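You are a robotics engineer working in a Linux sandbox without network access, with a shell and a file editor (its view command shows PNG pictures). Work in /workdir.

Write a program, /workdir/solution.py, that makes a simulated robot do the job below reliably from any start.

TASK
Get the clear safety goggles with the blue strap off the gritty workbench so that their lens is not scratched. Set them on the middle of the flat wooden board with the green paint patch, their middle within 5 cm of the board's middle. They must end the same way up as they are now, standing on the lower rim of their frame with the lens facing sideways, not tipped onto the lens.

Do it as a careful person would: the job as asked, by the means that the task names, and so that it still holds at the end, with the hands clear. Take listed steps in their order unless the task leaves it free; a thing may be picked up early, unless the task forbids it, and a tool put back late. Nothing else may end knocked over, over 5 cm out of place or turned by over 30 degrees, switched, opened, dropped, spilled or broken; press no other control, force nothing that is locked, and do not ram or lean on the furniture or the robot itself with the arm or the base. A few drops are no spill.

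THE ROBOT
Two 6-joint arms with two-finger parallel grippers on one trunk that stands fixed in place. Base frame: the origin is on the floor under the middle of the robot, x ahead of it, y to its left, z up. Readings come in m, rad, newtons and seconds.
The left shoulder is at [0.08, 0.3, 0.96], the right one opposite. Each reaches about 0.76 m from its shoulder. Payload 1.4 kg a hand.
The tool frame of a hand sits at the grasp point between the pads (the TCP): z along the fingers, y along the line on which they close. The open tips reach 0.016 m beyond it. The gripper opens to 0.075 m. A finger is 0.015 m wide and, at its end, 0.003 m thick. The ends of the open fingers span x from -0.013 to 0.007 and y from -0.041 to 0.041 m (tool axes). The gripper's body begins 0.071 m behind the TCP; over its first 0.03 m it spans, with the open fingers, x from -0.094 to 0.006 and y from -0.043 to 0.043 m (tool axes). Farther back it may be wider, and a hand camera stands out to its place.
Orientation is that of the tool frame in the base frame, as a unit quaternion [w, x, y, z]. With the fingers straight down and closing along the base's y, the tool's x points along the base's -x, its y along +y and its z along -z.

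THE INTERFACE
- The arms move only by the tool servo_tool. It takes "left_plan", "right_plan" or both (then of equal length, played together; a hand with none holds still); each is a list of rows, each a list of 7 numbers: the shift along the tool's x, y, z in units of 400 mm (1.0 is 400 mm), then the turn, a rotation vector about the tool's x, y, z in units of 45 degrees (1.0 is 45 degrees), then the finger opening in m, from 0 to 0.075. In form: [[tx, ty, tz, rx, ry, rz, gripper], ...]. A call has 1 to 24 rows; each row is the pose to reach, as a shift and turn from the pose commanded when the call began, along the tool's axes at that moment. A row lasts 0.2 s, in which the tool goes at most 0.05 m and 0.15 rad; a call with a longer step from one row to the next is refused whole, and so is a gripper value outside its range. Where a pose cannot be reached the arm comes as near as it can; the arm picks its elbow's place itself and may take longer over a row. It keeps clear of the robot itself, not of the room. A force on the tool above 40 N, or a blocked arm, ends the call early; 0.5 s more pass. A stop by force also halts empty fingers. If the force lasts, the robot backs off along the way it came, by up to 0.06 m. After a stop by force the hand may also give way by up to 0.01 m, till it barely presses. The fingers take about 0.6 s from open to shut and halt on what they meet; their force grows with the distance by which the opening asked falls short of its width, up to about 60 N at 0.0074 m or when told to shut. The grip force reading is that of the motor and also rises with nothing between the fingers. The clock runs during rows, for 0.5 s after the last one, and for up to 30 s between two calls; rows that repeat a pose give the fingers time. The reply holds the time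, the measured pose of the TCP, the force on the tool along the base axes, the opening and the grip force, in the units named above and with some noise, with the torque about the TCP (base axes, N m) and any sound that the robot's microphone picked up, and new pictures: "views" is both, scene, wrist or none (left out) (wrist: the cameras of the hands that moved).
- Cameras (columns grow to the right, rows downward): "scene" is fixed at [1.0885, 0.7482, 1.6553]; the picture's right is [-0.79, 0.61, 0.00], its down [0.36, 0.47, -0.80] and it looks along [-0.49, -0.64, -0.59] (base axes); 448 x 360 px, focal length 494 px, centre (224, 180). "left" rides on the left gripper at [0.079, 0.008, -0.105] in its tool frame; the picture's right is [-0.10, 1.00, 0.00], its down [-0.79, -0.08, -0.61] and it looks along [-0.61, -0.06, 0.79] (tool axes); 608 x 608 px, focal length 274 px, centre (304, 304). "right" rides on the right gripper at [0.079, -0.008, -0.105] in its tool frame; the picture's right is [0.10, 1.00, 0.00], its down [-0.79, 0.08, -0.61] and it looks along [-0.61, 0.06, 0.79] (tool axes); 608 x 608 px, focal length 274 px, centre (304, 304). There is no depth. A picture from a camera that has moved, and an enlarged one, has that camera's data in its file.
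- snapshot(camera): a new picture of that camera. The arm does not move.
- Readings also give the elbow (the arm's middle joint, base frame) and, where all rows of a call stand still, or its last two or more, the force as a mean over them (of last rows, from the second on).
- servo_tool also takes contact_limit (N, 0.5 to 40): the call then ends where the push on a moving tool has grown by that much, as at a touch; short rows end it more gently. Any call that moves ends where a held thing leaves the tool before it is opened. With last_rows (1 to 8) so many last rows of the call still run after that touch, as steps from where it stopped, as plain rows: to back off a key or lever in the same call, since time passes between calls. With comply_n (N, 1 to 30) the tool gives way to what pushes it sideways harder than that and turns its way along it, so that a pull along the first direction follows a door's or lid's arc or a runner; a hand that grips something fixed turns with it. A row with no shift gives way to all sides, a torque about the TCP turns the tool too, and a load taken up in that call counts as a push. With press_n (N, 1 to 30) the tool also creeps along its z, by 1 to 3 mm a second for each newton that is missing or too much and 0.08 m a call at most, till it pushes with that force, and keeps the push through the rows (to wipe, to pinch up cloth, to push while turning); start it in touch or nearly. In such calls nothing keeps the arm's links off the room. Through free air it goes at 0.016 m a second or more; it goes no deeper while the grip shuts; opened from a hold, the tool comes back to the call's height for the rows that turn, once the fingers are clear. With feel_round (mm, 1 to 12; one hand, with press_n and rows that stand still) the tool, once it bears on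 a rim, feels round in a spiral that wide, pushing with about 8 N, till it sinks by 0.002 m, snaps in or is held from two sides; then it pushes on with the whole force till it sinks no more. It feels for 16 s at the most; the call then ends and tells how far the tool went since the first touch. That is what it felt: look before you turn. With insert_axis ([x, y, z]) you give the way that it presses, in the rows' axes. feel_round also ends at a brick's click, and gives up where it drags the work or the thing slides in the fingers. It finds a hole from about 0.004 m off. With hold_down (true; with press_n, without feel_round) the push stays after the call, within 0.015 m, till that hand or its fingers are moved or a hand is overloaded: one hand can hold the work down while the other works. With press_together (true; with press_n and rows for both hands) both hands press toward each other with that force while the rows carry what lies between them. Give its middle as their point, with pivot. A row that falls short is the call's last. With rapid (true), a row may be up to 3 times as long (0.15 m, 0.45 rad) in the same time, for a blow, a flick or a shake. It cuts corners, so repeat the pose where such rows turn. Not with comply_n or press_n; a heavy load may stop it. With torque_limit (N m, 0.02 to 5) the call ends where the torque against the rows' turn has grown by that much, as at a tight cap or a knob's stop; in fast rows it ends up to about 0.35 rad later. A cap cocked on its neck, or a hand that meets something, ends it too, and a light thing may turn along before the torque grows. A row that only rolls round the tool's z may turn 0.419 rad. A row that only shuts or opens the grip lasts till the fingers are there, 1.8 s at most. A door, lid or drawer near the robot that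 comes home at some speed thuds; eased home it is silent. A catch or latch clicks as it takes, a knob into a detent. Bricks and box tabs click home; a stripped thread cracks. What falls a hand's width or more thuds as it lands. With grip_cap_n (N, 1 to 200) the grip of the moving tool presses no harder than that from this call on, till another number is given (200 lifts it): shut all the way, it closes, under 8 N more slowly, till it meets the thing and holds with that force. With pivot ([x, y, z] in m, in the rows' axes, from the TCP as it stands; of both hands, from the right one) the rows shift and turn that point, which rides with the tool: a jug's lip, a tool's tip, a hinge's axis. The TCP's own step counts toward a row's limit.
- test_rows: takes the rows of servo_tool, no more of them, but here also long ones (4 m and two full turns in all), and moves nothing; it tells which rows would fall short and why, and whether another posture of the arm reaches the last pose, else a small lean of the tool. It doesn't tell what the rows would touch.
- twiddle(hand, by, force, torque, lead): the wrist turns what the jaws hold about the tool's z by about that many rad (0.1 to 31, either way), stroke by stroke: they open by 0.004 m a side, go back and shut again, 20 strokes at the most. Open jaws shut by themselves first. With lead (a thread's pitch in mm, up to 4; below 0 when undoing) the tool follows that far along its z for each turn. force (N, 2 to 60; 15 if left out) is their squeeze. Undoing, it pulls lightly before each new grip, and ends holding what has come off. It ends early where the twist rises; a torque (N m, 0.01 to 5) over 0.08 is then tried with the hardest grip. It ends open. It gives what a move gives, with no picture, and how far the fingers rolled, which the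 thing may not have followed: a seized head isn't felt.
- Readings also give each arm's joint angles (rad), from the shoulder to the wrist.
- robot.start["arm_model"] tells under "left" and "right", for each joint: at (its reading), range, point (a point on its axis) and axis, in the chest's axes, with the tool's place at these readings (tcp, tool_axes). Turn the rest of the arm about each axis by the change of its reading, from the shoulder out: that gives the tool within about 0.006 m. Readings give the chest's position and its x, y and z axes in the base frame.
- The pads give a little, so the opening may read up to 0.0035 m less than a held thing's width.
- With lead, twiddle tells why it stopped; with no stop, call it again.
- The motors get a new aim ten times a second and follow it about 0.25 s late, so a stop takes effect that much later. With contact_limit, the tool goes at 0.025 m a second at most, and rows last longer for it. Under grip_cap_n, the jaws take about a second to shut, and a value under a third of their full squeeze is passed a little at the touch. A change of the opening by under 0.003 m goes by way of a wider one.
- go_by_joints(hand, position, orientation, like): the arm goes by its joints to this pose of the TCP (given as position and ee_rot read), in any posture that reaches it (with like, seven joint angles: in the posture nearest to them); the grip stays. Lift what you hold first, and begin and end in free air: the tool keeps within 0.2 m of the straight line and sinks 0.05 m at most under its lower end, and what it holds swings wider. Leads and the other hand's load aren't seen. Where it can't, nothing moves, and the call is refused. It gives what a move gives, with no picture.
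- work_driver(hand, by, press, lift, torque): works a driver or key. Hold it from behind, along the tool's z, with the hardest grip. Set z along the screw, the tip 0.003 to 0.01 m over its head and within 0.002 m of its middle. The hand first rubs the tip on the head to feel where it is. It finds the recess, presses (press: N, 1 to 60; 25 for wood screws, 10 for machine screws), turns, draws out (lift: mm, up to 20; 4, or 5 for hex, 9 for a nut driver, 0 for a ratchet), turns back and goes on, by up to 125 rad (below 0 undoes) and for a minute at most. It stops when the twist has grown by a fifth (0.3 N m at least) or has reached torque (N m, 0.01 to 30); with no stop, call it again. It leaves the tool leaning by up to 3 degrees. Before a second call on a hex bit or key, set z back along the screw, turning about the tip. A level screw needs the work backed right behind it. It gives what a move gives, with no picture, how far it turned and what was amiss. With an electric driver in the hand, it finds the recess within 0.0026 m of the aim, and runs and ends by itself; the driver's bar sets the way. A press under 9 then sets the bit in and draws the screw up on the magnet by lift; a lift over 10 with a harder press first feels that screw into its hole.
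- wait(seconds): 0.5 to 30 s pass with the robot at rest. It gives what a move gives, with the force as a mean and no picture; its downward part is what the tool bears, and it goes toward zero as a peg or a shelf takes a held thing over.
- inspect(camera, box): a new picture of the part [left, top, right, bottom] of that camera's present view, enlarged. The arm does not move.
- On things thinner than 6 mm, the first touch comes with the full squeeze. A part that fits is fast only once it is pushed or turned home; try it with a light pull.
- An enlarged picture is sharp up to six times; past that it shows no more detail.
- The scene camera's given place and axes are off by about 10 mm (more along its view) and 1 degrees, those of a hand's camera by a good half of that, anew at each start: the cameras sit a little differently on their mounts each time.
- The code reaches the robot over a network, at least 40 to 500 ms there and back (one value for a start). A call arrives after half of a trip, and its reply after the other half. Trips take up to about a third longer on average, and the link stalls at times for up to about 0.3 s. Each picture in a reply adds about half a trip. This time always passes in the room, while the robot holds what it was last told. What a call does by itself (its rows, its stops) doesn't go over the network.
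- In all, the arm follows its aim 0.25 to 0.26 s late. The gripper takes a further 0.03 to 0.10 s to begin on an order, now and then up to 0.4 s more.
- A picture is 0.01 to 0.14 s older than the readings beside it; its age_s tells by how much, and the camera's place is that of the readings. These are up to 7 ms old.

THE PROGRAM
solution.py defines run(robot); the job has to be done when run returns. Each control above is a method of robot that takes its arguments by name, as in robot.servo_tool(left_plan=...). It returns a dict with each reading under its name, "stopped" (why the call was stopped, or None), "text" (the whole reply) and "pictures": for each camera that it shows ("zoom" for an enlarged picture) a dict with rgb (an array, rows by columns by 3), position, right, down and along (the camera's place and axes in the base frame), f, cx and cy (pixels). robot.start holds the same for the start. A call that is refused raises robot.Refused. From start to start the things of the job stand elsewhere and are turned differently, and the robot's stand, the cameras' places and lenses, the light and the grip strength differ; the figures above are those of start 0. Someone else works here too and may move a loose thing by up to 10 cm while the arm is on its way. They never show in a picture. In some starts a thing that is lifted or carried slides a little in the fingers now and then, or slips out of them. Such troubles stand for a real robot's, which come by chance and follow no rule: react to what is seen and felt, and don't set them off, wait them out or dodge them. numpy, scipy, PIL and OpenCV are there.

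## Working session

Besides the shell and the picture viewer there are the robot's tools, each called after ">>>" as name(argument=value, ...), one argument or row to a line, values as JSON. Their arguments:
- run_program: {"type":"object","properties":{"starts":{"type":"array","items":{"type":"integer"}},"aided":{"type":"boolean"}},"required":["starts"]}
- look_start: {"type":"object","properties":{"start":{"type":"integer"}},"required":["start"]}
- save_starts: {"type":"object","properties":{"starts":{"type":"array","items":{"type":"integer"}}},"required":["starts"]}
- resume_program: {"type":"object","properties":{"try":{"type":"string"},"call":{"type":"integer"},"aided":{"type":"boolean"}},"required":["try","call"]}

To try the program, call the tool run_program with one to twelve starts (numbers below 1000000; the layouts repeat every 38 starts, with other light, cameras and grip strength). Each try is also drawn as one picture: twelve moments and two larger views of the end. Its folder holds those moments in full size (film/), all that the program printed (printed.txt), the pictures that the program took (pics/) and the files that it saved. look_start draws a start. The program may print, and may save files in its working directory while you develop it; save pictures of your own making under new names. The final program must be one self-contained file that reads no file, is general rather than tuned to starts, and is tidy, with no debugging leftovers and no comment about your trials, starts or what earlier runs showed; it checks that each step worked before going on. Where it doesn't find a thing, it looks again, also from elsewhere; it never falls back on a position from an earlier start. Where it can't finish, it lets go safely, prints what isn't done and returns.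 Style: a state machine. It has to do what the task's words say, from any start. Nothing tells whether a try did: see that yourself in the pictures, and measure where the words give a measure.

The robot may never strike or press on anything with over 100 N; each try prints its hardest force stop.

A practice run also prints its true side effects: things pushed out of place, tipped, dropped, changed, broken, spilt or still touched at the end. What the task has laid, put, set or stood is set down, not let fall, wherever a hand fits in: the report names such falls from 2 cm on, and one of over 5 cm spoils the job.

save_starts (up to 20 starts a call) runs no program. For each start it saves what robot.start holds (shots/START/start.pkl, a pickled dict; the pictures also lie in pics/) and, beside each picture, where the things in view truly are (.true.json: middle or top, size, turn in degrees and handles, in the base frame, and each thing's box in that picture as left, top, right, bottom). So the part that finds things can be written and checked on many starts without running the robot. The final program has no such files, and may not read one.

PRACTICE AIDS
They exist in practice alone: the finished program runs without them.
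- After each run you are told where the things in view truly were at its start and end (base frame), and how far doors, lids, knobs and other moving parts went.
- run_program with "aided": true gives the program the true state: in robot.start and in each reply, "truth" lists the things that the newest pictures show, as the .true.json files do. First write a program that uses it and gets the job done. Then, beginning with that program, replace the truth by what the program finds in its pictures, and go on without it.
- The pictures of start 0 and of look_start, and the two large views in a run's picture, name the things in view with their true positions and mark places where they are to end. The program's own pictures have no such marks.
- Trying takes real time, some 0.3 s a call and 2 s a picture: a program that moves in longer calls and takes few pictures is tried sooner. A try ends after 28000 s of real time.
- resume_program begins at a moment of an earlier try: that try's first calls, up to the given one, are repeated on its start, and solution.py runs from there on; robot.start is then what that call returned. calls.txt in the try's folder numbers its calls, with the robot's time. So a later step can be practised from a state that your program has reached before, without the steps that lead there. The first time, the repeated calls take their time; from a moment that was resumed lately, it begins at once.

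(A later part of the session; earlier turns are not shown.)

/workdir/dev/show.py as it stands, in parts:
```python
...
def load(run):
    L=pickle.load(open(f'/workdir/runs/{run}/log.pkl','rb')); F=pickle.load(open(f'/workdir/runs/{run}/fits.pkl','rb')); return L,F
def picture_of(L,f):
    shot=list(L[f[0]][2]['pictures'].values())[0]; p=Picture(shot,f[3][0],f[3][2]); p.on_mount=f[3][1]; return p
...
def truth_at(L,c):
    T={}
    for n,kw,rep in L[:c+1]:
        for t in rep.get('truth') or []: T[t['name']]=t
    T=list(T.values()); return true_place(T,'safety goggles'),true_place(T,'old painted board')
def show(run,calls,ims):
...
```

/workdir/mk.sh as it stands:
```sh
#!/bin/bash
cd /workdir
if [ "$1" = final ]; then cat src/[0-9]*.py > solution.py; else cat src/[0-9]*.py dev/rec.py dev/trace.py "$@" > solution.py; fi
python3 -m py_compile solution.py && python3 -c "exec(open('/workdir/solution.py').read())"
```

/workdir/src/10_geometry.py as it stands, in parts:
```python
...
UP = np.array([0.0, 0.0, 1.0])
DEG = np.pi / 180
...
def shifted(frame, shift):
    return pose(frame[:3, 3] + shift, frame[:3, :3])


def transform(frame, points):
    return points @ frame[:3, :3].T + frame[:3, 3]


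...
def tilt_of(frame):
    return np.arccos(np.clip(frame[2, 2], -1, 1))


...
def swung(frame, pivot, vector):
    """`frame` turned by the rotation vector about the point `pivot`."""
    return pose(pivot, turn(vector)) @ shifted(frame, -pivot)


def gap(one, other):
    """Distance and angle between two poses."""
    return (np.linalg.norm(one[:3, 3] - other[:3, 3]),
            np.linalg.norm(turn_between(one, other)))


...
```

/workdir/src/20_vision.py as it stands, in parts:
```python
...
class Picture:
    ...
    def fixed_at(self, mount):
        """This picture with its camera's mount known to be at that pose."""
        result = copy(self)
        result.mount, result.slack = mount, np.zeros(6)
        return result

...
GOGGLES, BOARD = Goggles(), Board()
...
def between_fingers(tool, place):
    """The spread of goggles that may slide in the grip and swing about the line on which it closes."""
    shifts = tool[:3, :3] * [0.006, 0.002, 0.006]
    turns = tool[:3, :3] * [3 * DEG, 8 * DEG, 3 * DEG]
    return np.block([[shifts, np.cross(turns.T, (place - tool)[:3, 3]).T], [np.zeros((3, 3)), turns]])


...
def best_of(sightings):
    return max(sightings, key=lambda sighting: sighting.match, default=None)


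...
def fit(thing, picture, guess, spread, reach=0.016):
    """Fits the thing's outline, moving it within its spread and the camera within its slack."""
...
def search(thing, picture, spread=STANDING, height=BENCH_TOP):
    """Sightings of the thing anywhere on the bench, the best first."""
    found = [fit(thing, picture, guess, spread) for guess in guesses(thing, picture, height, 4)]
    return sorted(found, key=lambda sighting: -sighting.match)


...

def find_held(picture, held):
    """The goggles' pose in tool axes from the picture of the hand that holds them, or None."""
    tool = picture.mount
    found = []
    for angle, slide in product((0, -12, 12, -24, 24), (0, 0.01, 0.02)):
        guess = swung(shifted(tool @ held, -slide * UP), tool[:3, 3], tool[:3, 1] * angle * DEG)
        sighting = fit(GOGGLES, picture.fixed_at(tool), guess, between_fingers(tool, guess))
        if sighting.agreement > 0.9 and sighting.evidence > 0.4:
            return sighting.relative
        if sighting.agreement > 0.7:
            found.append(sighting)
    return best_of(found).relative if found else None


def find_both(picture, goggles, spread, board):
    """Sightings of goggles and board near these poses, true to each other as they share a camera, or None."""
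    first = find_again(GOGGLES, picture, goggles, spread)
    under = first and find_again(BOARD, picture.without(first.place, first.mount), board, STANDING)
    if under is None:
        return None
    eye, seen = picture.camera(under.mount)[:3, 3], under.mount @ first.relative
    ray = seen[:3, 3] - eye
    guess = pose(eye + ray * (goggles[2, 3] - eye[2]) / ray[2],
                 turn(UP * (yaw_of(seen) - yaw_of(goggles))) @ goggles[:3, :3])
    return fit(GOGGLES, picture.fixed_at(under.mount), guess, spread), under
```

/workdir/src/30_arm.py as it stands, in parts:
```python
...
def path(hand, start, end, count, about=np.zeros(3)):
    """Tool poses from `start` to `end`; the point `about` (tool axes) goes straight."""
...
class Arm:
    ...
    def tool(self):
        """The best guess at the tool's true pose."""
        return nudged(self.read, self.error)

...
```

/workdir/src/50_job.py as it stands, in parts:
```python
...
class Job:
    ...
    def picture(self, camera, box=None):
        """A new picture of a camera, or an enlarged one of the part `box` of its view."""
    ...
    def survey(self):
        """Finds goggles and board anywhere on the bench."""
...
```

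```bash
cd /workdir && cat > dev/t_held3.py <<'EOF'
exec(open('/workdir/dev/show.py').read().split("if __name__")[0])
for a in sys.argv[1:]:
    run,cs=a.split(':'); L,F=load(run)
    for c in map(int,cs.split(',')):
        f=[f for f in F if f[0]==c and f[1]=='find_held'][0]
        p=picture_of(L,f); held=f[2][1]; tool=p.mount; g,b=truth_at(L,c); guess=tool@held; out=''
        for k in range(6):
            s=fit(GOGGLES,p.fixed_at(tool),guess,between_fingers(tool,guess)); guess=s.place
            out+=f" | {s.agreement:.2f} {np.round((s.place-g)[:3,3]*1000).astype(int)} t{tilt_of(s.place)/DEG:.0f} d{np.linalg.norm(transform(s.relative,GOGGLES.line),axis=1).min()*1000:.0f}"
        print(run,c,out)
EOF
python3 dev/t_held3.py 016_start32:50,53,56 013_start22:42,46 012_start17:16,19 013_start8:20,53; grep -h "h[0-9]\{2\}/\|h[5-9]/" runs/01[2-6]*/out.txt
```

```text
016_start32 50  | 1.00 [ 0 -3  1] t0 d8 | 1.00 [ 1 -3  1] t1 d8 | 1.00 [ 1 -3  1] t1 d8 | 1.00 [ 1 -3  0] t1 d8 | 1.00 [ 1 -3  0] t1 d8 | 1.00 [ 1 -3  0] t1 d8
016_start32 53  | 0.98 [-5  2 14] t3 d17 | 0.98 [-4  3 11] t4 d18 | 0.99 [-3  3  9] t5 d19 | 0.99 [-2  3  8] t5 d19 | 0.99 [-2  3  7] t6 d20 | 0.99 [-1  3  6] t6 d20
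016_start32 56  | 0.98 [-3  3 12] t1 d18 | 0.99 [-2  3 10] t2 d19 | 0.99 [-1  3  8] t3 d19 | 0.99 [-1  3  7] t3 d20 | 0.99 [0 3 4] t4 d22 | 0.99 [1 3 1] t5 d24
013_start22 42  | 0.98 [ 1 -3  1] t1 d7 | 1.00 [ 3 -3  0] t0 d8 | 1.00 [ 3 -3  0] t0 d8 | 1.00 [ 3 -3  0] t0 d8 | 1.00 [ 3 -3  0] t0 d8 | 1.00 [ 3 -3  0] t0 d8
013_start22 46  | 0.98 [ 5 -3  2] t8 d15 | 0.99 [ 7 -3  1] t8 d17 | 0.99 [ 7 -3  1] t8 d17 | 0.99 [ 8 -3  1] t8 d17 | 0.99 [ 8 -3  1] t8 d17 | 0.99 [ 8 -3  1] t8 d17
012_start17 16  | 0.98 [-5 -2  0] t1 d6 | 0.99 [-4 -1 -1] t0 d7 | 1.00 [-4 -1 -1] t0 d7 | 1.00 [-4 -1 -1] t0 d7 | 1.00 [-4 -1 -1] t0 d7 | 1.00 [-4 -1 -1] t0 d7
012_start17 19  | 0.99 [-2 -1  1] t3 d11 | 0.99 [-2 -1  1] t3 d11 | 0.99 [-2 -1  1] t3 d11 | 0.99 [-2 -1  1] t3 d11 | 0.99 [-2 -1  1] t3 d11 | 0.99 [-2 -1  1] t3 d11
013_start8 20  | 0.99 [0 1 0] t1 d7 | 1.00 [1 1 0] t1 d6 | 0.99 [2 0 1] t1 d5 | 0.99 [2 0 1] t1 d4 | 0.99 [2 0 1] t1 d4 | 0.99 [2 0 1] t1 d4
013_start8 53  | 1.00 [ 2 -3  0] t0 d6 | 1.00 [ 2 -3  0] t0 d6 | 1.00 [ 2 -3  0] t0 d6 | 1.00 [ 2 -3  0] t0 d6 | 1.00 [ 2 -3  0] t0 d6 | 1.00 [ 2 -3  0] t0 d6
lift>CARRY c19 h6/3 | g[-2 -1  1] -5d t3/3 z34
grip>LIFT c17 h5/1 | g[-3  4 -2] -5d t1/2 z3
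grip>LIFT c58 h5/3 | g[ 14 -19   4] -4d t2/0 z0
lift>CARRY c46 h8/8 | g[ 5 -3  2] -0d t8/8 z28
grip>LIFT c401 h5/4 | g[ 14 -37  -1] 3d t1/1 z0
lift>CARRY c404 h5/1 | g[ 12 -33   0] 3d t1/1 z38
grip>LIFT c20 h6/4 | g[0 1 0] 3d t1/0 z1
grip>LIFT c17 h6/5 | g[ 1 -2  1] 4d t1/1 z0
lift>CARRY c53 h10/3 | g[-5  2 14] -6d t3/8 z11
grip>LIFT c46 h5/3 | g[  3 -22   1] 2d t0/1 z0
```

```bash
cd /workdir && python3 - <<'EOF'
def sub(path,old,new):
    s=open(path).read(); assert s.count(old)==1,(path,old,s.count(old)); open(path,'w').write(s.replace(old,new))
V='src/20_vision.py'
s=open(V).read(); a=s.index('def find_held'); b=s.index('def find_both')
s=s[:a]+'''def find_held(picture, held):
    """The goggles' pose in tool axes from the picture of the hand that holds them, or None."""
    tool = picture.mount

    def fit_near(guess):
        return fit(GOGGLES, picture.fixed_at(tool), guess, between_fingers(tool, guess))

    found = []
    for angle, slide in product((0, -12, 12, -24, 24), (0, 0.01, 0.02)):
        found.append(fit_near(swung(shifted(tool @ held, -slide * UP), tool[:3, 3], tool[:3, 1] * angle * DEG)))
        if found[-1].agreement > 0.9 and found[-1].evidence > 0.4:
            break
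    best, before = best_of(found), tool @ held
    for _ in range(5):      # one fit follows a slide only part of the way
        if gap(best.place, before)[0] > 0.001:
            best, before = fit_near(best.place), best.place
    return best.relative if best.agreement > 0.7 else None


'''+s[b:]
open(V,'w').write(s)
EOF
cat > dev/t_held4.py <<'EOF'
exec(open('/workdir/dev/show.py').read().split("if __name__")[0])
for run in sys.argv[1:]:
    run=os.path.basename(run); L,F=load(run); out=[]
    for f in F:
        if f[1]!='find_held': continue
        p=picture_of(L,f); r=find_held(p,f[2][1])
        if r is None or f[4] is None or gap(r,f[4])[0]>0.003:
            g,b=truth_at(L,f[0]); out.append(f"{f[0]}: old {None if f[4] is None else np.round((p.mount@f[4]-g)[:3,3]*1000)} new {None if r is None else np.round((p.mount@r-g)[:3,3]*1000)}")
    print(run,out)
EOF
python3 dev/t_held4.py runs/012* runs/016* runs/013_start{8,9,14,19}; ./mk.sh
```

```text
012_start10 ['26: old [ 2.  0. 35.] new [ 6. 13.  3.]', '29: old None new [ 3. -1.  9.]', '30: old None new [ 3. -1.  9.]']
012_start17 []
012_start36 []
012_start6 []
016_start31 ['17: old [-0.  0.  2.] new [ 2. -1. -0.]']
016_start32 ['53: old [-5.  2. 14.] new [-1.  3.  6.]', '56: old [-3.  3. 12.] new [1. 3. 1.]']
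016_start33 []
016_start35 []
013_start8 []
013_start9 []
013_start14 []
013_start19 []
```

>>> run_program(
  starts=[101,102,103,104,105,106,107,108,109,111,112,113],
  aided=true,
)

```text
start 101: the program ran to its end; ended at 55 s after 50 calls; force stops 0; side effects: none; picture: runs/017_start101/film.png
truly, at the start (base frame, m): safety goggles middle [0.518, -0.089, 0.897], turned -70.0 degrees; old painted board middle [0.484, 0.148, 0.87], turned 82.0 degrees; pine block middle [0.705, -0.335, 0.895], turned -90.0 degrees; nail middle [0.705, -0.28, 0.946], slid to 0.0 (shut 0.0, open 0.029); oilstone middle [0.702, 0.18, 0.876], turned -90.0 degrees; right screw middle [0.705, -0.135, 0.909], turned to 0.0 degrees (shut -1080.0, open 0.0); tool tub middle [0.434, 0.65, 0.902], turned -90.0 degrees; beech block with a brass plate middle [0.705, -0.095, 0.883], turned -90.0 degrees; wedge carton middle [0.771, 0.393, 0.918], turned -111.0 degrees; left screw thread middle [0.705, -0.055, 0.91], slid to -0.0075 (shut -0.008, open 0.0); left screw middle [0.705, -0.055, 0.917], turned to -1080.0 degrees (shut -1080.0, open 0.0); paring chisel middle [0.785, 0.16, 0.87], turned 84.0 degrees
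truly, at the end (base frame, m): safety goggles middle [0.486, 0.165, 0.917], turned -66.0 degrees; old painted board middle [0.484, 0.148, 0.87], turned 82.0 degrees
truly, parts that move: nail slides from 0 (shut) to 29 (open) mm: 0 at the start, 0 to 0 on the way, 0 at the end; right screw turns from -1080 (shut) to 0 (open) degrees: 0 at the start, 0 to 0 on the way, 0 at the end; left screw thread slides from -8 (shut) to 0 (open) mm: -7.5 at the start, -7.5 to -7.5 on the way, -7.5 at the end; left screw turns from -1080 (shut) to 0 (open) degrees: -1080 at the start, -1080 to -1080 on the way, -1080 at the end
Done: the goggles stand on the middle of the board.

start 102: the program ran to its end; ended at 84 s after 74 calls; force stops 0; side effects: none; picture: runs/017_start102/film.png
truly, at the start (base frame, m): safety goggles middle [0.482, 0.006, 0.897], turned -25.0 degrees; old painted board middle [0.508, 0.22, 0.87], turned 95.0 degrees; pine block middle [0.705, -0.285, 0.895], turned -90.0 degrees; mortar lump middle [0.663, -0.465, 0.865], turned -40.0 degrees; right screw middle [0.705, -0.085, 0.909], turned to 0.0 degrees (shut -1080.0, open 0.0); beech block with a brass plate middle [0.705, -0.045, 0.883], turned -90.0 degrees; oilstone middle [0.702, 0.23, 0.876], turned -90.0 degrees; tool tub middle [0.434, 0.7, 0.902], turned -90.0 degrees; left screw thread middle [0.705, -0.005, 0.91], slid to -0.0075 (shut -0.008, open 0.0); left screw middle [0.705, -0.005, 0.917], turned to -1080.0 degrees (shut -1080.0, open 0.0); oil can middle [0.55, -0.32, 0.533], turned 70.0 degrees; brick middle [0.55, -0.08, 0.537], turned -86.0 degrees
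truly, at the end (base frame, m): safety goggles middle [0.513, 0.236, 0.917], turned -53.0 degrees; old painted board middle [0.508, 0.22, 0.87], turned 95.0 degrees; tool tub middle [0.434, 0.7, 0.902], turned -90.0 degrees
truly, parts that move: right screw turns from -1080 (shut) to 0 (open) degrees: 0 at the start, 0 to 0 on the way, 0 at the end; left screw thread slides from -8 (shut) to 0 (open) mm: -7.5 at the start, -7.5 to -7.5 on the way, -7.5 at the end; left screw turns from -1080 (shut) to 0 (open) degrees: -1080 at the start, -1080 to -1080 on the way, -1080 at the end; nail slides from 0 (shut) to 29 (open) mm: 0 at the start, 0 to 0 on the way, 0 at the end
Done: the goggles stand on the middle of the board.

start 103: the program ran to its end; ended at 62 s after 53 calls; force stops 0; side effects: none; picture: runs/017_start103/film.png
truly, at the start (base frame, m): safety goggles middle [0.375, -0.276, 0.897], turned 121.0 degrees; old painted board middle [0.471, 0.141, 0.87], turned 176.0 degrees; oilstone middle [0.602, 0.18, 0.876], turned -90.0 degrees; wedge carton middle [0.671, 0.393, 0.918], turned -111.0 degrees; pine block middle [0.605, -0.335, 0.895], turned -90.0 degrees; paring chisel middle [0.685, 0.16, 0.87], turned 84.0 degrees; nail middle [0.605, -0.28, 0.946], slid to 0.0 (shut 0.0, open 0.029); right screw middle [0.605, -0.135, 0.909], turned to 0.0 degrees (shut -1080.0, open 0.0); marked pine rail middle [0.765, 0.15, 0.88], turned -90.0 degrees; left screw thread middle [0.605, -0.055, 0.91], slid to -0.0075 (shut -0.008, open 0.0); mortar lump middle [0.564, -0.686, 0.865], turned 10.0 degrees; left screw middle [0.605, -0.055, 0.917], turned to -1080.0 degrees (shut -1080.0, open 0.0); beech block with a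 brass plate middle [0.605, -0.095, 0.883], turned -90.0 degrees
truly, at the end (base frame, m): safety goggles middle [0.445, 0.147, 0.917], turned 135.0 degrees; old painted board middle [0.471, 0.141, 0.87], turned 176.0 degrees; mortar lump middle [0.563, -0.515, 0.865], turned -40.0 degrees; mortar lump middle [0.582, -0.453, 0.864], turned -90.0 degrees; pine block middle [0.605, -0.335, 0.895], turned -90.0 degrees; mortar lump middle [0.564, -0.686, 0.865], turned 10.0 degrees
truly, parts that move: nail slides from 0 (shut) to 29 (open) mm: 0 at the start, 0 to 0 on the way, 0 at the end; right screw turns from -1080 (shut) to 0 (open) degrees: 0 at the start, 0 to 0 on the way, 0 at the end; left screw thread slides from -8 (shut) to 0 (open) mm: -7.5 at the start, -7.5 to -7.5 on the way, -7.5 at the end; left screw turns from -1080 (shut) to 0 (open) degrees: -1080 at the start, -1080 to -1080 on the way, -1080 at the end
Done: the goggles stand on the middle of the board.

start 104: the program ran to its end; ended at 167 s after 110 calls; force stops 0; side effects: none; picture: runs/017_start104/film.png
truly, at the start (base frame, m): safety goggles middle [0.456, -0.19, 0.897], turned -62.0 degrees; old painted board middle [0.44, 0.184, 0.87], turned -114.0 degrees; mortar lump middle [0.614, -0.586, 0.865], turned 10.0 degrees; pine block middle [0.655, -0.235, 0.895], turned -90.0 degrees; bent pin middle [0.665, -0.238, 0.937], turned -90.0 degrees; oilstone middle [0.652, 0.28, 0.876], turned -90.0 degrees; nail middle [0.655, -0.18, 0.946], slid to 0.0 (shut 0.0, open 0.029); chalked brick middle [0.73, -0.52, 0.9], turned -90.0 degrees; brick cutting tray middle [0.73, -0.52, 0.882], turned -90.0 degrees; oak chisel middle [0.388, 0.716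, 0.901], turned 21.0 degrees; paring chisel middle [0.735, 0.26, 0.87], turned 84.0 degrees; ash tool handle middle [0.263, 0.732, 0.896], turned -78.0 degrees; left screw thread middle [0.655, 0.045, 0.91], slid to -0.0075 (shut -0.008, open 0.0); left screw middle [0.655, 0.045, 0.917], turned to -1080.0 degrees (shut -1080.0, open 0.0); centre punch middle [0.748, -0.165, 0.865], turned -66.0 degrees; oil can middle [0.5, -0.27, 0.533], turned 70.0 degrees
truly, at the end (base frame, m): safety goggles middle [0.448, 0.187, 0.917], turned -83.0 degrees; old painted board middle [0.44, 0.184, 0.87], turned -114.0 degrees; ash tool handle middle [0.263, 0.732, 0.896], turned -78.0 degrees; oak chisel middle [0.388, 0.716, 0.901], turned 21.0 degrees; stubby screwdriver middle [0.291, 0.768, 0.886], turned 97.0 degrees; orange pliers middle [0.411, 0.744, 0.899], turned -155.0 degrees; mortar lump middle [0.613, -0.415, 0.865], turned -40.0 degrees; tool tub middle [0.384, 0.75, 0.902], turned -90.0 degrees; mortar lump middle [0.614, -0.586, 0.865], turned 10.0 degrees; rusty bolster middle [0.412, 0.776, 0.906], turned 178.0 degrees; mortar lump middle [0.632, -0.353, 0.864], turned -90.0 degrees; mortise chisel middle [0.46, 0.75, 0.888], turned -162.0 degrees
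truly, parts that move: nail slides from 0 (shut) to 29 (open) mm: 0 at the start, 0 to 0 on the way, 0 at the end; left screw thread slides from -8 (shut) to 0 (open) mm: -7.5 at the start, -7.5 to -7.5 on the way, -7.5 at the end; left screw turns from -1080 (shut) to 0 (open) degrees: -1080 at the start, -1080 to -1080 on the way, -1080 at the end; right screw turns from -1080 (shut) to 0 (open) degrees: 0 at the start, 0 to 0 on the way, 0 at the end
Done: the goggles stand on the middle of the board.

start 105: the program ran to its end; ended at 51 s after 41 calls; force stops 0; side effects: none; picture: runs/017_start105/film.png
truly, at the start (base frame, m): safety goggles middle [0.413, -0.062, 0.897], turned -84.0 degrees; old painted board middle [0.477, 0.193, 0.87], turned -14.0 degrees; pine block middle [0.655, -0.285, 0.895], turned -90.0 degrees; oilstone middle [0.652, 0.23, 0.876], turned -90.0 degrees; big screwdriver middle [0.355, 0.592, 0.896], turned -172.0 degrees; right screw middle [0.655, -0.085, 0.909], turned to 0.0 degrees (shut -1080.0, open 0.0); paring chisel middle [0.735, 0.21, 0.87], turned 84.0 degrees; wedge carton middle [0.721, 0.443, 0.918], turned -111.0 degrees; beech block with a brass plate middle [0.655, -0.045, 0.883], turned -90.0 degrees; oak chisel middle [0.388, 0.666, 0.901], turned 21.0 degrees; left screw thread middle [0.655, -0.005, 0.91], slid to -0.0075 (shut -0.008, open 0.0); orange pliers middle [0.411, 0.694, 0.899], turned -155.0 degrees; left screw middle [0.655, -0.005, 0.917], turned to -1080.0 degrees (shut -1080.0, open 0.0); tool tub middle [0.384, 0.7, 0.902], turned -90.0 degrees; ash tool handle middle [0.263, 0.682, 0.896], turned -78.0 degrees; stubby screwdriver middle [0.291, 0.718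, 0.886], turned 97.0 degrees
truly, at the end (base frame, m): safety goggles middle [0.457, 0.198, 0.917], turned 17.0 degrees; old painted board middle [0.477, 0.193, 0.87], turned -14.0 degrees; big screwdriver middle [0.355, 0.592, 0.896], turned -172.0 degrees; ash tool handle middle [0.263, 0.682, 0.896], turned -78.0 degrees; oak chisel middle [0.388, 0.666, 0.901], turned 21.0 degrees; stubby screwdriver middle [0.291, 0.718, 0.886], turned 97.0 degrees; orange pliers middle [0.411, 0.694, 0.899], turned -155.0 degrees; tool tub middle [0.384, 0.7, 0.902], turned -90.0 degrees; long-nose pliers middle [0.366, 0.72, 0.881], turned -146.0 degrees; rusty bolster middle [0.412, 0.726, 0.906], turned 178.0 degrees; beech tool handle middle [0.296, 0.779, 0.9], turned -8.0 degrees; mortise chisel middle [0.46, 0.7, 0.888], turned -162.0 degrees; weathered packer middle [0.3, 0.777, 0.874], turned 179.0 degrees; striped screwdriver middle [0.257, 0.807, 0.93], turned 175.0 degrees; red screwdriver middle [0.314, 0.799, 0.881], turned 173.0 degrees; grey bolster middle [0.5, 0.714, 0.914], turned -99.0 degrees
truly, parts that move: right screw turns from -1080 (shut) to 0 (open) degrees: 0 at the start, 0 to 0 on the way, 0 at the end; left screw thread slides from -8 (shut) to 0 (open) mm: -7.5 at the start, -7.5 to -7.5 on the way, -7.5 at the end; left screw turns from -1080 (shut) to 0 (open) degrees: -1080 at the start, -1080 to -1080 on the way, -1080 at the end; nail slides from 0 (shut) to 29 (open) mm: 0 at the start, 0 to 0 on the way, 0 at the end; vice jaw slides from 0 (shut) to 80 (open) mm: 0 at the start, 0 to 0 on the way, 0 at the end
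Done: the goggles stand on the middle of the board.

start 106: the program ran to its end; ended at 100 s after 75 calls; force stops 0; side effects: none; picture: runs/017_start106/film.png
truly, at the start (base frame, m): safety goggles middle [0.382, -0.155, 0.897], turned -172.0 degrees; old painted board middle [0.419, 0.242, 0.87], turned -47.0 degrees; mortar lump middle [0.563, -0.415, 0.865], turned -40.0 degrees; pine block middle [0.605, -0.235, 0.895], turned -90.0 degrees; nail middle [0.605, -0.18, 0.946], slid to 0.0 (shut 0.0, open 0.029); oilstone middle [0.602, 0.28, 0.876], turned -90.0 degrees; centre punch middle [0.698, -0.165, 0.865], turned -66.0 degrees; right screw middle [0.605, -0.035, 0.909], turned to 0.0 degrees (shut -1080.0, open 0.0); chalked brick middle [0.68, -0.52, 0.9], turned -90.0 degrees; brick cutting tray middle [0.68, -0.52, 0.882], turned -90.0 degrees; burred cold chisel middle [0.752, -0.25, 0.87], turned -95.0 degrees; beech block with a brass plate middle [0.605, 0.005, 0.883], turned -90.0 degrees; left screw thread middle [0.605, 0.045, 0.91], slid to -0.0075 (shut -0.008, open 0.0); left screw middle [0.605, 0.045, 0.917], turned to -1080.0 degrees (shut -1080.0, open 0.0); wedge carton middle [0.671, 0.493, 0.918], turned -111.0 degrees; greasy sprocket middle [0.808, -0.18, 0.87], turned -90.0 degrees
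truly, at the end (base frame, m): safety goggles middle [0.427, 0.221, 0.917], turned 163.0 degrees; old painted board middle [0.419, 0.242, 0.87], turned -47.0 degrees; mortar lump middle [0.563, -0.415, 0.865], turned -40.0 degrees; mortar lump middle [0.582, -0.353, 0.864], turned -90.0 degrees; vice jaw middle [0.303, -0.78, 0.93], slid to 0.0 (shut 0.0, open 0.08); mortar lump middle [0.564, -0.586, 0.865], turned 10.0 degrees; vice screw bar middle [0.228, -0.78, 0.906], turned to 0.0 degrees (shut 0.0, open 200.0); pine block middle [0.605, -0.235, 0.895], turned -90.0 degrees; oilstone middle [0.602, 0.28, 0.876], turned -90.0 degrees; wedge carton middle [0.671, 0.493, 0.918], turned -111.0 degrees
truly, parts that move: nail slides from 0 (shut) to 29 (open) mm: 0 at the start, 0 to 0 on the way, 0 at the end; right screw turns from -1080 (shut) to 0 (open) degrees: 0 at the start, 0 to 0 on the way, 0 at the end; left screw thread slides from -8 (shut) to 0 (open) mm: -7.5 at the start, -7.5 to -7.5 on the way, -7.5 at the end; left screw turns from -1080 (shut) to 0 (open) degrees: -1080 at the start, -1080 to -1080 on the way, -1080 at the end; vice jaw slides from 0 (shut) to 80 (open) mm: 0 at the start, 0 to 0 on the way, 0 at the end; vice screw bar turns from 0 (shut) to 200 (open) degrees: 0 at the start, 0 to 0 on the way, 0 at the end
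Done: the goggles stand on the middle of the board.

start 107: the program ran to its end; ended at 75 s after 53 calls; force stops 0; side effects: none; picture: runs/017_start107/film.png
truly, at the start (base frame, m): safety goggles middle [0.382, -0.192, 0.897], turned -169.0 degrees; old painted board middle [0.399, 0.212, 0.87], turned -153.0 degrees; oilstone middle [0.602, 0.23, 0.876], turned -90.0 degrees; timber wedge middle [0.66, 0.409, 0.875], turned -19.0 degrees; paring chisel middle [0.685, 0.21, 0.87], turned 84.0 degrees; wedge carton middle [0.671, 0.443, 0.918], turned -111.0 degrees; timber wedge middle [0.685, 0.44, 0.875], turned 159.0 degrees; pine block middle [0.605, -0.285, 0.895], turned -90.0 degrees; bent pin middle [0.615, -0.288, 0.937], turned -90.0 degrees; marked pine rail middle [0.765, 0.2, 0.88], turned -90.0 degrees; mortar lump middle [0.564, -0.636, 0.865], turned 10.0 degrees; nail middle [0.605, -0.23, 0.946], slid to 0.0 (shut 0.0, open 0.029); sanding block middle [0.695, -0.355, 0.875], turned -88.0 degrees; chalked brick middle [0.68, -0.57, 0.9], turned -90.0 degrees; brick cutting tray middle [0.68, -0.57, 0.882], turned -90.0 degrees; firmer chisel middle [0.835, 0.2, 0.871], turned -86.0 degrees
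truly, at the end (base frame, m): safety goggles middle [0.385, 0.206, 0.917], turned 165.0 degrees; old painted board middle [0.399, 0.212, 0.87], turned -153.0 degrees; tool tub middle [0.334, 0.7, 0.902], turned -90.0 degrees; mortar lump middle [0.563, -0.465, 0.865], turned -40.0 degrees; mortar lump middle [0.582, -0.403, 0.864], turned -90.0 degrees; vice jaw middle [0.303, -0.83, 0.93], slid to 0.0 (shut 0.0, open 0.08); vice screw bar middle [0.228, -0.83, 0.906], turned to 0.0 degrees (shut 0.0, open 200.0); mortar lump middle [0.564, -0.636, 0.865], turned 10.0 degrees; pine block middle [0.605, -0.285, 0.895], turned -90.0 degrees; timber wedge middle [0.66, 0.409, 0.875], turned -19.0 degrees; oilstone middle [0.602, 0.23, 0.876], turned -90.0 degrees; wedge carton middle [0.671, 0.443, 0.918], turned -111.0 degrees
truly, parts that move: nail slides from 0 (shut) to 29 (open) mm: 0 at the start, 0 to 0 on the way, 0 at the end; right screw turns from -1080 (shut) to 0 (open) degrees: 0 at the start, 0 to 0 on the way, 0 at the end; vice jaw slides from 0 (shut) to 80 (open) mm: 0 at the start, 0 to 0 on the way, 0 at the end; vice screw bar turns from 0 (shut) to 200 (open) degrees: 0 at the start, 0 to 0 on the way, 0 at the end; left screw turns from -1080 (shut) to 0 (open) degrees: -1080 at the start, -1080 to -1080 on the way, -1080 at the end; left screw thread slides from -8 (shut) to 0 (open) mm: -7.5 at the start, -7.5 to -7.5 on the way, -7.5 at the end
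Done: the goggles stand on the middle of the board.

start 108: the program ran to its end; ended at 209 s after 147 calls; force stops 0; side effects: none; picture: runs/017_start108/film.png
truly, at the start (base frame, m): safety goggles middle [0.44, -0.232, 0.897], turned -77.0 degrees; old painted board middle [0.449, 0.27, 0.87], turned 93.0 degrees; pine block middle [0.655, -0.285, 0.895], turned -90.0 degrees; bent pin middle [0.665, -0.288, 0.937], turned -90.0 degrees; mortar lump middle [0.614, -0.636, 0.865], turned 10.0 degrees; nail middle [0.655, -0.23, 0.946], slid to 0.0 (shut 0.0, open 0.029); oilstone middle [0.652, 0.23, 0.876], turned -90.0 degrees; sanding block middle [0.745, -0.355, 0.875], turned -88.0 degrees; brick cutting tray middle [0.73, -0.57, 0.882], turned -90.0 degrees; chalked brick middle [0.73, -0.57, 0.9], turned -90.0 degrees; timber wedge middle [0.71, 0.409, 0.875], turned -19.0 degrees; tool tub middle [0.384, 0.7, 0.902], turned -90.0 degrees; centre punch middle [0.748, -0.215, 0.865], turned -66.0 degrees; right screw middle [0.655, -0.085, 0.909], turned to 0.0 degrees (shut -1080.0, open 0.0); oil can middle [0.5, -0.32, 0.533], turned 70.0 degrees; paring chisel middle [0.735, 0.21, 0.87], turned 84.0 degrees
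truly, at the end (base frame, m): safety goggles middle [0.449, 0.289, 0.917], turned 61.0 degrees; old painted board middle [0.449, 0.27, 0.87], turned 93.0 degrees; oak chisel middle [0.388, 0.666, 0.901], turned 21.0 degrees; stubby screwdriver middle [0.291, 0.718, 0.886], turned 97.0 degrees; orange pliers middle [0.411, 0.694, 0.899], turned -155.0 degrees; orange pliers handle middle [0.394, 0.694, 0.898], turned to 0.0 degrees (shut 0.0, open 28.0); tool tub middle [0.384, 0.7, 0.902], turned -90.0 degrees; long-nose pliers handle middle [0.352, 0.722, 0.879], turned to -0.0 degrees (shut 0.0, open 28.0); rusty bolster middle [0.412, 0.726, 0.906], turned 178.0 degrees; beech tool handle middle [0.296, 0.779, 0.9], turned -8.0 degrees; narrow chisel middle [0.388, 0.75, 0.88], turned -178.0 degrees; weathered packer middle [0.3, 0.777, 0.874], turned 179.0 degrees; striped screwdriver middle [0.257, 0.807, 0.93], turned 175.0 degrees; grey bolster middle [0.5, 0.714, 0.914], turned -99.0 degrees; mortar lump middle [0.613, -0.465, 0.865], turned -40.0 degrees; red screwdriver middle [0.314, 0.799, 0.881], turned 173.0 degrees
truly, parts that move: nail slides from 0 (shut) to 29 (open) mm: 0 at the start, 0 to 0 on the way, 0 at the end; right screw turns from -1080 (shut) to 0 (open) degrees: 0 at the start, 0 to 0 on the way, 0 at the end; vice jaw slides from 0 (shut) to 80 (open) mm: 0 at the start, 0 to 0 on the way, 0 at the end; left screw turns from -1080 (shut) to 0 (open) degrees: -1080 at the start, -1080 to -1080 on the way, -1080 at the end; left screw thread slides from -8 (shut) to 0 (open) mm: -7.5 at the start, -7.5 to -7.5 on the way, -7.5 at the end; vice screw bar turns from 0 (shut) to 200 (open) degrees: 0 at the start, 0 to 0 on the way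, 0 at the end; orange pliers handle turns from 0 (shut) to 28 (open) degrees: 0 at the start, 0 to 0 on the way, 0 at the end; long-nose pliers handle turns from 0 (shut) to 28 (open) degrees: -0 at the start, -0 to -0 on the way, -0 at the end
LIFT was cut short: stopped in row 1 (right hand): the held thing left the tool; the commanded pose is now the measured one
Done: the goggles stand on the middle of the board.

start 109: the program ran to its end; ended at 55 s after 48 calls; force stops 0; side effects: none; picture: runs/017_start109/film.png
truly, at the start (base frame, m): safety goggles middle [0.417, -0.228, 0.897], turned 42.0 degrees; old painted board middle [0.38, 0.099, 0.87], turned -150.0 degrees; oilstone middle [0.602, 0.23, 0.876], turned -90.0 degrees; mortar lump middle [0.563, -0.465, 0.865], turned -40.0 degrees; paring chisel middle [0.685, 0.21, 0.87], turned 84.0 degrees; wedge carton middle [0.671, 0.443, 0.918], turned -111.0 degrees; left screw middle [0.605, -0.005, 0.917], turned to -1080.0 degrees (shut -1080.0, open 0.0); marked pine rail middle [0.765, 0.2, 0.88], turned -90.0 degrees; brick cutting tray middle [0.68, -0.57, 0.882], turned -90.0 degrees; chalked brick middle [0.68, -0.57, 0.9], turned -90.0 degrees; beech block with a brass plate middle [0.605, -0.045, 0.883], turned -90.0 degrees; pine block middle [0.605, -0.285, 0.895], turned -90.0 degrees; bent pin middle [0.615, -0.288, 0.937], turned -90.0 degrees; right screw middle [0.605, -0.085, 0.909], turned to 0.0 degrees (shut -1080.0, open 0.0); measuring jug middle [0.43, -0.76, 0.512], turned -150.0 degrees
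truly, at the end (base frame, m): safety goggles middle [0.359, 0.091, 0.917], turned 65.0 degrees; old painted board middle [0.38, 0.099, 0.87], turned -150.0 degrees; mortar lump middle [0.563, -0.465, 0.865], turned -40.0 degrees; mortar lump middle [0.582, -0.403, 0.864], turned -90.0 degrees; pine block middle [0.605, -0.285, 0.895], turned -90.0 degrees; mortar lump middle [0.564, -0.636, 0.865], turned 10.0 degrees; oilstone middle [0.602, 0.23, 0.876], turned -90.0 degrees; wedge carton middle [0.671, 0.443, 0.918], turned -111.0 degrees
truly, parts that move: left screw turns from -1080 (shut) to 0 (open) degrees: -1080 at the start, -1080 to -1080 on the way, -1080 at the end; right screw turns from -1080 (shut) to 0 (open) degrees: 0 at the start, 0 to 0 on the way, 0 at the end; nail slides from 0 (shut) to 29 (open) mm: 0 at the start, 0 to 0 on the way, 0 at the end
Done: the goggles stand on the middle of the board.

start 111: the program ran to its end; ended at 144 s after 97 calls; force stops 0; side effects: none; picture: runs/017_start111/film.png
truly, at the start (base frame, m): safety goggles middle [0.485, -0.114, 0.897], turned 175.0 degrees; old painted board middle [0.495, 0.249, 0.87], turned -165.0 degrees; pine block middle [0.655, -0.285, 0.895], turned -90.0 degrees; right screw middle [0.655, -0.085, 0.909], turned to 0.0 degrees (shut -1080.0, open 0.0); oilstone middle [0.652, 0.23, 0.876], turned -90.0 degrees; sanding block middle [0.745, -0.355, 0.875], turned -88.0 degrees; centre punch middle [0.748, -0.215, 0.865], turned -66.0 degrees; beech block with a brass plate middle [0.655, -0.045, 0.883], turned -90.0 degrees; left screw thread middle [0.655, -0.005, 0.91], slid to -0.0075 (shut -0.008, open 0.0); left screw middle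 [0.655, -0.005, 0.917], turned to -1080.0 degrees (shut -1080.0, open 0.0); oil can middle [0.5, -0.32, 0.533], turned 70.0 degrees; brick middle [0.5, -0.08, 0.537], turned -86.0 degrees; chalked brick middle [0.73, -0.57, 0.9], turned -90.0 degrees; brick cutting tray middle [0.73, -0.57, 0.882], turned -90.0 degrees; paring chisel middle [0.735, 0.21, 0.87], turned 84.0 degrees; steel flat bar middle [0.755, -0.045, 0.865], turned -90.0 degrees
truly, at the end (base frame, m): safety goggles middle [0.476, 0.254, 0.917], turned 165.0 degrees; old painted board middle [0.495, 0.249, 0.87], turned -165.0 degrees; mortar lump middle [0.613, -0.465, 0.865], turned -40.0 degrees; vice screw bar middle [0.278, -0.83, 0.906], turned to 0.0 degrees (shut 0.0, open 200.0); vice jaw middle [0.353, -0.83, 0.93], slid to 0.0 (shut 0.0, open 0.08); mortar lump middle [0.632, -0.403, 0.864], turned -90.0 degrees
truly, parts that move: right screw turns from -1080 (shut) to 0 (open) degrees: 0 at the start, 0 to 0 on the way, 0 at the end; left screw thread slides from -8 (shut) to 0 (open) mm: -7.5 at the start, -7.5 to -7.5 on the way, -7.5 at the end; left screw turns from -1080 (shut) to 0 (open) degrees: -1080 at the start, -1080 to -1080 on the way, -1080 at the end; vice jaw slides from 0 (shut) to 80 (open) mm: 0 at the start, 0 to 0 on the way, 0 at the end; nail slides from 0 (shut) to 29 (open) mm: 0 at the start, 0 to 0 on the way, 0 at the end; vice screw bar turns from 0 (shut) to 200 (open) degrees: 0 at the start, 0 to 0 on the way, 0 at the end
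CARRY was cut short: stopped in row 1 (right hand): the held thing left the tool; the commanded pose is now the measured one
LIFT was cut short: stopped in row 2 (left hand): the held thing left the tool; the commanded pose is now the measured one
Done: the goggles stand on the middle of the board.

start 112: the program ran to its end; ended at 50 s after 39 calls; force stops 0; side effects: none; picture: runs/017_start112/film.png
truly, at the start (base frame, m): safety goggles middle [0.354, -0.082, 0.897], turned -93.0 degrees; old painted board middle [0.426, 0.162, 0.87], turned -39.0 degrees; pine block middle [0.605, -0.285, 0.895], turned -90.0 degrees; oilstone middle [0.602, 0.23, 0.876], turned -90.0 degrees; nail middle [0.605, -0.23, 0.946], slid to 0.0 (shut 0.0, open 0.029); paring chisel middle [0.685, 0.21, 0.87], turned 84.0 degrees; right screw middle [0.605, -0.085, 0.909], turned to 0.0 degrees (shut -1080.0, open 0.0); wedge carton middle [0.671, 0.443, 0.918], turned -111.0 degrees; beech block with a brass plate middle [0.605, -0.045, 0.883], turned -90.0 degrees; left screw thread middle [0.605, -0.005, 0.91], slid to -0.0075 (shut -0.008, open 0.0); left screw middle [0.605, -0.005, 0.917], turned to -1080.0 degrees (shut -1080.0, open 0.0); marked pine rail middle [0.765, 0.2, 0.88], turned -90.0 degrees; chalked brick middle [0.68, -0.57, 0.9], turned -90.0 degrees; brick cutting tray middle [0.68, -0.57, 0.882], turned -90.0 degrees; steel flat bar middle [0.705, -0.045, 0.865], turned -90.0 degrees; greasy sprocket middle [0.808, -0.23, 0.87], turned -90.0 degrees
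truly, at the end (base frame, m): safety goggles middle [0.445, 0.152, 0.917], turned -67.0 degrees; old painted board middle [0.426, 0.162, 0.87], turned -39.0 degrees; mortar lump middle [0.563, -0.465, 0.865], turned -40.0 degrees; mortar lump middle [0.582, -0.403, 0.864], turned -90.0 degrees; pine block middle [0.605, -0.285, 0.895], turned -90.0 degrees; nail middle [0.605, -0.23, 0.946], slid to 0.0 (shut 0.0, open 0.029); mortar lump middle [0.564, -0.636, 0.865], turned 10.0 degrees; oilstone middle [0.602, 0.23, 0.876], turned -90.0 degrees
truly, parts that move: nail slides from 0 (shut) to 29 (open) mm: 0 at the start, 0 to 0 on the way, 0 at the end; right screw turns from -1080 (shut) to 0 (open) degrees: 0 at the start, 0 to 0 on the way, 0 at the end; left screw thread slides from -8 (shut) to 0 (open) mm: -7.5 at the start, -7.5 to -7.5 on the way, -7.5 at the end; left screw turns from -1080 (shut) to 0 (open) degrees: -1080 at the start, -1080 to -1080 on the way, -1080 at the end; vice jaw slides from 0 (shut) to 80 (open) mm: 0 at the start, 0 to 0 on the way, 0 at the end; vice screw bar turns from 0 (shut) to 200 (open) degrees: 0 at the start, 0 to 0 on the way, 0 at the end
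Done: the goggles stand on the middle of the board.

start 113: the program ran to its end; ended at 101 s after 84 calls; force stops 0; side effects: none; picture: runs/017_start113/film.png
truly, at the start (base frame, m): safety goggles middle [0.476, -0.102, 0.897], turned -174.0 degrees; old painted board middle [0.545, 0.233, 0.87], turned -13.0 degrees; mortar lump middle [0.682, -0.403, 0.864], turned -90.0 degrees; pine block middle [0.705, -0.285, 0.895], turned -90.0 degrees; mortar lump middle [0.663, -0.465, 0.865], turned -40.0 degrees; oilstone middle [0.702, 0.23, 0.876], turned -90.0 degrees; right screw middle [0.705, -0.085, 0.909], turned to 0.0 degrees (shut -1080.0, open 0.0); ash tool handle middle [0.313, 0.682, 0.896], turned -78.0 degrees; beech block with a brass plate middle [0.705, -0.045, 0.883], turned -90.0 degrees; paring chisel middle [0.785, 0.21, 0.87], turned 84.0 degrees; sanding block middle [0.795, -0.355, 0.875], turned -88.0 degrees; tool tub middle [0.434, 0.7, 0.902], turned -90.0 degrees; dark chisel middle [0.283, 0.713, 0.871], turned -85.0 degrees; wedge carton middle [0.771, 0.443, 0.918], turned -111.0 degrees; centre punch middle [0.798, -0.215, 0.865], turned -66.0 degrees; left screw thread middle [0.705, -0.005, 0.91], slid to -0.0075 (shut -0.008, open 0.0)
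truly, at the end (base frame, m): safety goggles middle [0.528, 0.24, 0.917], turned 143.0 degrees; old painted board middle [0.545, 0.233, 0.87], turned -13.0 degrees; split chisel handle middle [0.365, 0.621, 0.884], turned 6.0 degrees; big screwdriver middle [0.405, 0.592, 0.896], turned -172.0 degrees; ash tool handle middle [0.313, 0.682, 0.896], turned -78.0 degrees; dark chisel middle [0.283, 0.713, 0.871], turned -85.0 degrees; wide chisel middle [0.435, 0.646, 0.882], turned 178.0 degrees; stubby screwdriver middle [0.341, 0.718, 0.886], turned 97.0 degrees; small chisel middle [0.397, 0.67, 0.869], turned -178.0 degrees; oak chisel middle [0.438, 0.666, 0.901], turned 21.0 degrees; orange pliers middle [0.461, 0.694, 0.899], turned -155.0 degrees; tool tub middle [0.434, 0.7, 0.902], turned -90.0 degrees; long-nose pliers middle [0.416, 0.72, 0.881], turned -146.0 degrees; beech tool handle middle [0.346, 0.779, 0.9], turned -8.0 degrees; rusty bolster middle [0.462, 0.726, 0.906], turned 178.0 degrees; weathered packer middle [0.35, 0.777, 0.874], turned 179.0 degrees
truly, parts that move: right screw turns from -1080 (shut) to 0 (open) degrees: 0 at the start, 0 to 0 on the way, 0 at the end; left screw thread slides from -8 (shut) to 0 (open) mm: -7.5 at the start, -7.5 to -7.5 on the way, -7.5 at the end; left screw turns from -1080 (shut) to 0 (open) degrees: -1080 at the start, -1080 to -1080 on the way, -1080 at the end; nail slides from 0 (shut) to 29 (open) mm: 0 at the start, 0 to 0 on the way, 0 at the end; vice screw bar turns from 0 (shut) to 200 (open) degrees: 0 at the start, 0 to 0 on the way, 0 at the end
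Done: the goggles stand on the middle of the board.
```

```bash
cd /workdir && cat > dev/sum.py <<'EOF'
exec(open('/workdir/dev/show.py').read().split("if __name__")[0])
import re
for run in sys.argv[1:]:
    run=os.path.basename(run)
    try: L=pickle.load(open(f'/workdir/runs/{run}/log.pkl','rb'))
    except Exception: print(run,'no log'); continue
    lines=open(f'/workdir/runs/{run}/out.txt').read().strip().split('\n')
    c=Counter(l.split('>')[0] for l in lines)
    g,b=truth_at(L,len(L)); rel=np.linalg.inv(b)@g
    odd=[l.split(' |')[0][:70] for l in lines if re.search('EXC|>ABANDON|>RECOVER|carry>LOWER|check>(PLAN|SURVEY)|lower>LIFT|descend>APPROACH|approach>PLAN|survey.* T|FAILED',l) or re.search(r'^(aim|lower|check).*(<[rl]|b-)',l)]
    print(run,f"calls {len(L)} grips {c['grip']} off {np.linalg.norm(rel[:2,3])*1000:.0f} z{rel[2,3]*1000:.0f} lobes {transform(rel,GOGGLES.feet[:2])[:,0].mean()*1000:.0f}",'; '.join(odd[:8]))
EOF
python3 dev/sum.py runs/017*
```

```text
017_start101 calls 51 grips 1 off 17 z20 lobes -4 
017_start102 calls 75 grips 2 off 17 z20 lobes -6 approach>PLAN c10 g1.00; carry>RECOVER c25 
017_start103 calls 54 grips 1 off 27 z20 lobes 0 
017_start104 calls 111 grips 3 off 9 z20 lobes 15 carry>RECOVER c61 ; check>PLAN c70 g0.97 b1.00 <s 0.96 [-16 -10  -9] -4d t4/9>
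017_start105 calls 42 grips 1 off 21 z20 lobes -0 
017_start106 calls 76 grips 2 off 22 z20 lobes 1 
017_start107 calls 54 grips 1 off 15 z20 lobes -12 
017_start108 calls 148 grips 4 off 19 z20 lobes -2 lift>EXC stopped in row 1 (right hand): the held thing left the tool; ; aim>LOWER c57 g0.92 b-; carry>RECOVER c89 ; aim>LOWER c125 g0.95 b- b- g0.96 b0.66*0.9 <s 0.96 [ 2  1 -2] 2d t1/0>; lower>RELEASE c137 h1/1 g0.93 b- b- g0.93 b- g0.98 b0.90*0.9 <r 0.97 [; check>DONE c146 g0.62 b- g1.00 b1.00*0.9 <r 1.00 [-1  0  0] 1d t1/0>
017_start109 calls 49 grips 1 off 22 z20 lobes -1 
017_start111 calls 98 grips 3 off 20 z20 lobes -3 carry>EXC stopped in row 1 (right hand): the held thing left the tool;; lift>EXC stopped in row 2 (left hand): the held thing left the tool; t; aim>LOWER c87 g0.92 b- b0.88*0.9
017_start112 calls 40 grips 1 off 21 z20 lobes 2 
017_start113 calls 85 grips 2 off 18 z20 lobes -2 
```

```bash
cd /workdir && ls && wc -l src/*.py && cat src/00_head.py src/10_geometry.py && cat mk.sh
```

```text
__pycache__
dev
mk.sh
pics
runs
shots
solution.py
src
src_v1
start0
   10 src/00_head.py
   85 src/10_geometry.py
  427 src/20_vision.py
   28 src/25_mount.py
  156 src/30_arm.py
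  174 src/40_plan.py
  419 src/50_job.py
 1299 total
"""Stands the safety goggles on the middle of the painted board.

The goggles are only ever held by their strap, kept upright and carried just
clear of the bench, so nothing touches the lens. The fixed camera finds goggles
and board; from then on the hand's camera guides every step, since the arms
are soft and their readings are off by some degrees. Where no single arm
reaches from the goggles to the board, they are stood down once on the way and
taken up by the other arm.
"""

from collections import Counter
from copy import copy
from dataclasses import dataclass, replace
from enum import Enum, auto
from itertools import product

import cv2
import numpy as np
from scipy.interpolate import CubicSpline
from scipy.ndimage import maximum_filter, uniform_filter1d
from scipy.spatial import ConvexHull
from scipy.spatial.transform import Rotation

# ---------------------------------------------------------------------------
# Poses (4 x 4 matrices, base frame unless said otherwise)
# ---------------------------------------------------------------------------

UP = np.array([0.0, 0.0, 1.0])
DEG = np.pi / 180


def pose(position=(0, 0, 0), rotation=np.eye(3)):
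    result = np.eye(4)
    result[:3, :3], result[:3, 3] = rotation, position
    return result


def turn(vector):
    return Rotation.from_rotvec(vector).as_matrix()


def turn_between(start, end):
    """Rotation vector that takes the orientation of `start` to that of `end`."""
    return Rotation.from_matrix(end[:3, :3] @ start[:3, :3].T).as_rotvec()


def level_pose(x, y, z, yaw):
    return pose((x, y, z), turn(UP * yaw))


def nudged(frame, change):
    """`frame` shifted by change[:3] and turned about its origin by change[3:]."""
    return pose(frame[:3, 3] + change[:3], turn(change[3:]) @ frame[:3, :3])


def shifted(frame, shift):
    return pose(frame[:3, 3] + shift, frame[:3, :3])


def transform(frame, points):
    return points @ frame[:3, :3].T + frame[:3, 3]


def yaw_of(frame):
    return np.arctan2(frame[1, 0] - frame[0, 1], frame[0, 0] + frame[1, 1])


def tilt_of(frame):
    return np.arccos(np.clip(frame[2, 2], -1, 1))


def levelled(frame, height):
    return level_pose(*frame[:2, 3], height, yaw_of(frame))


def swung(frame, pivot, vector):
    """`frame` turned by the rotation vector about the point `pivot`."""
    return pose(pivot, turn(vector)) @ shifted(frame, -pivot)


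def gap(one, other):
    """Distance and angle between two poses."""
    return (np.linalg.norm(one[:3, 3] - other[:3, 3]),
            np.linalg.norm(turn_between(one, other)))


def tool_pose(position, heading, lean):
    """Fingers down, then leant by `lean` toward `heading`; they close level."""
    down = np.diag([-1.0, 1.0, -1.0])
    return pose(position, turn(UP * heading) @ turn([0, -lean, 0]) @ down)


def unit(vectors):
    return vectors / (np.linalg.norm(vectors, axis=-1, keepdims=True) + 1e-12)

#!/bin/bash
cd /workdir
if [ "$1" = final ]; then cat src/[0-9]*.py > solution.py; else cat src/[0-9]*.py dev/rec.py dev/trace.py "$@" > solution.py; fi
python3 -m py_compile solution.py && python3 -c "exec(open('/workdir/solution.py').read())"
```

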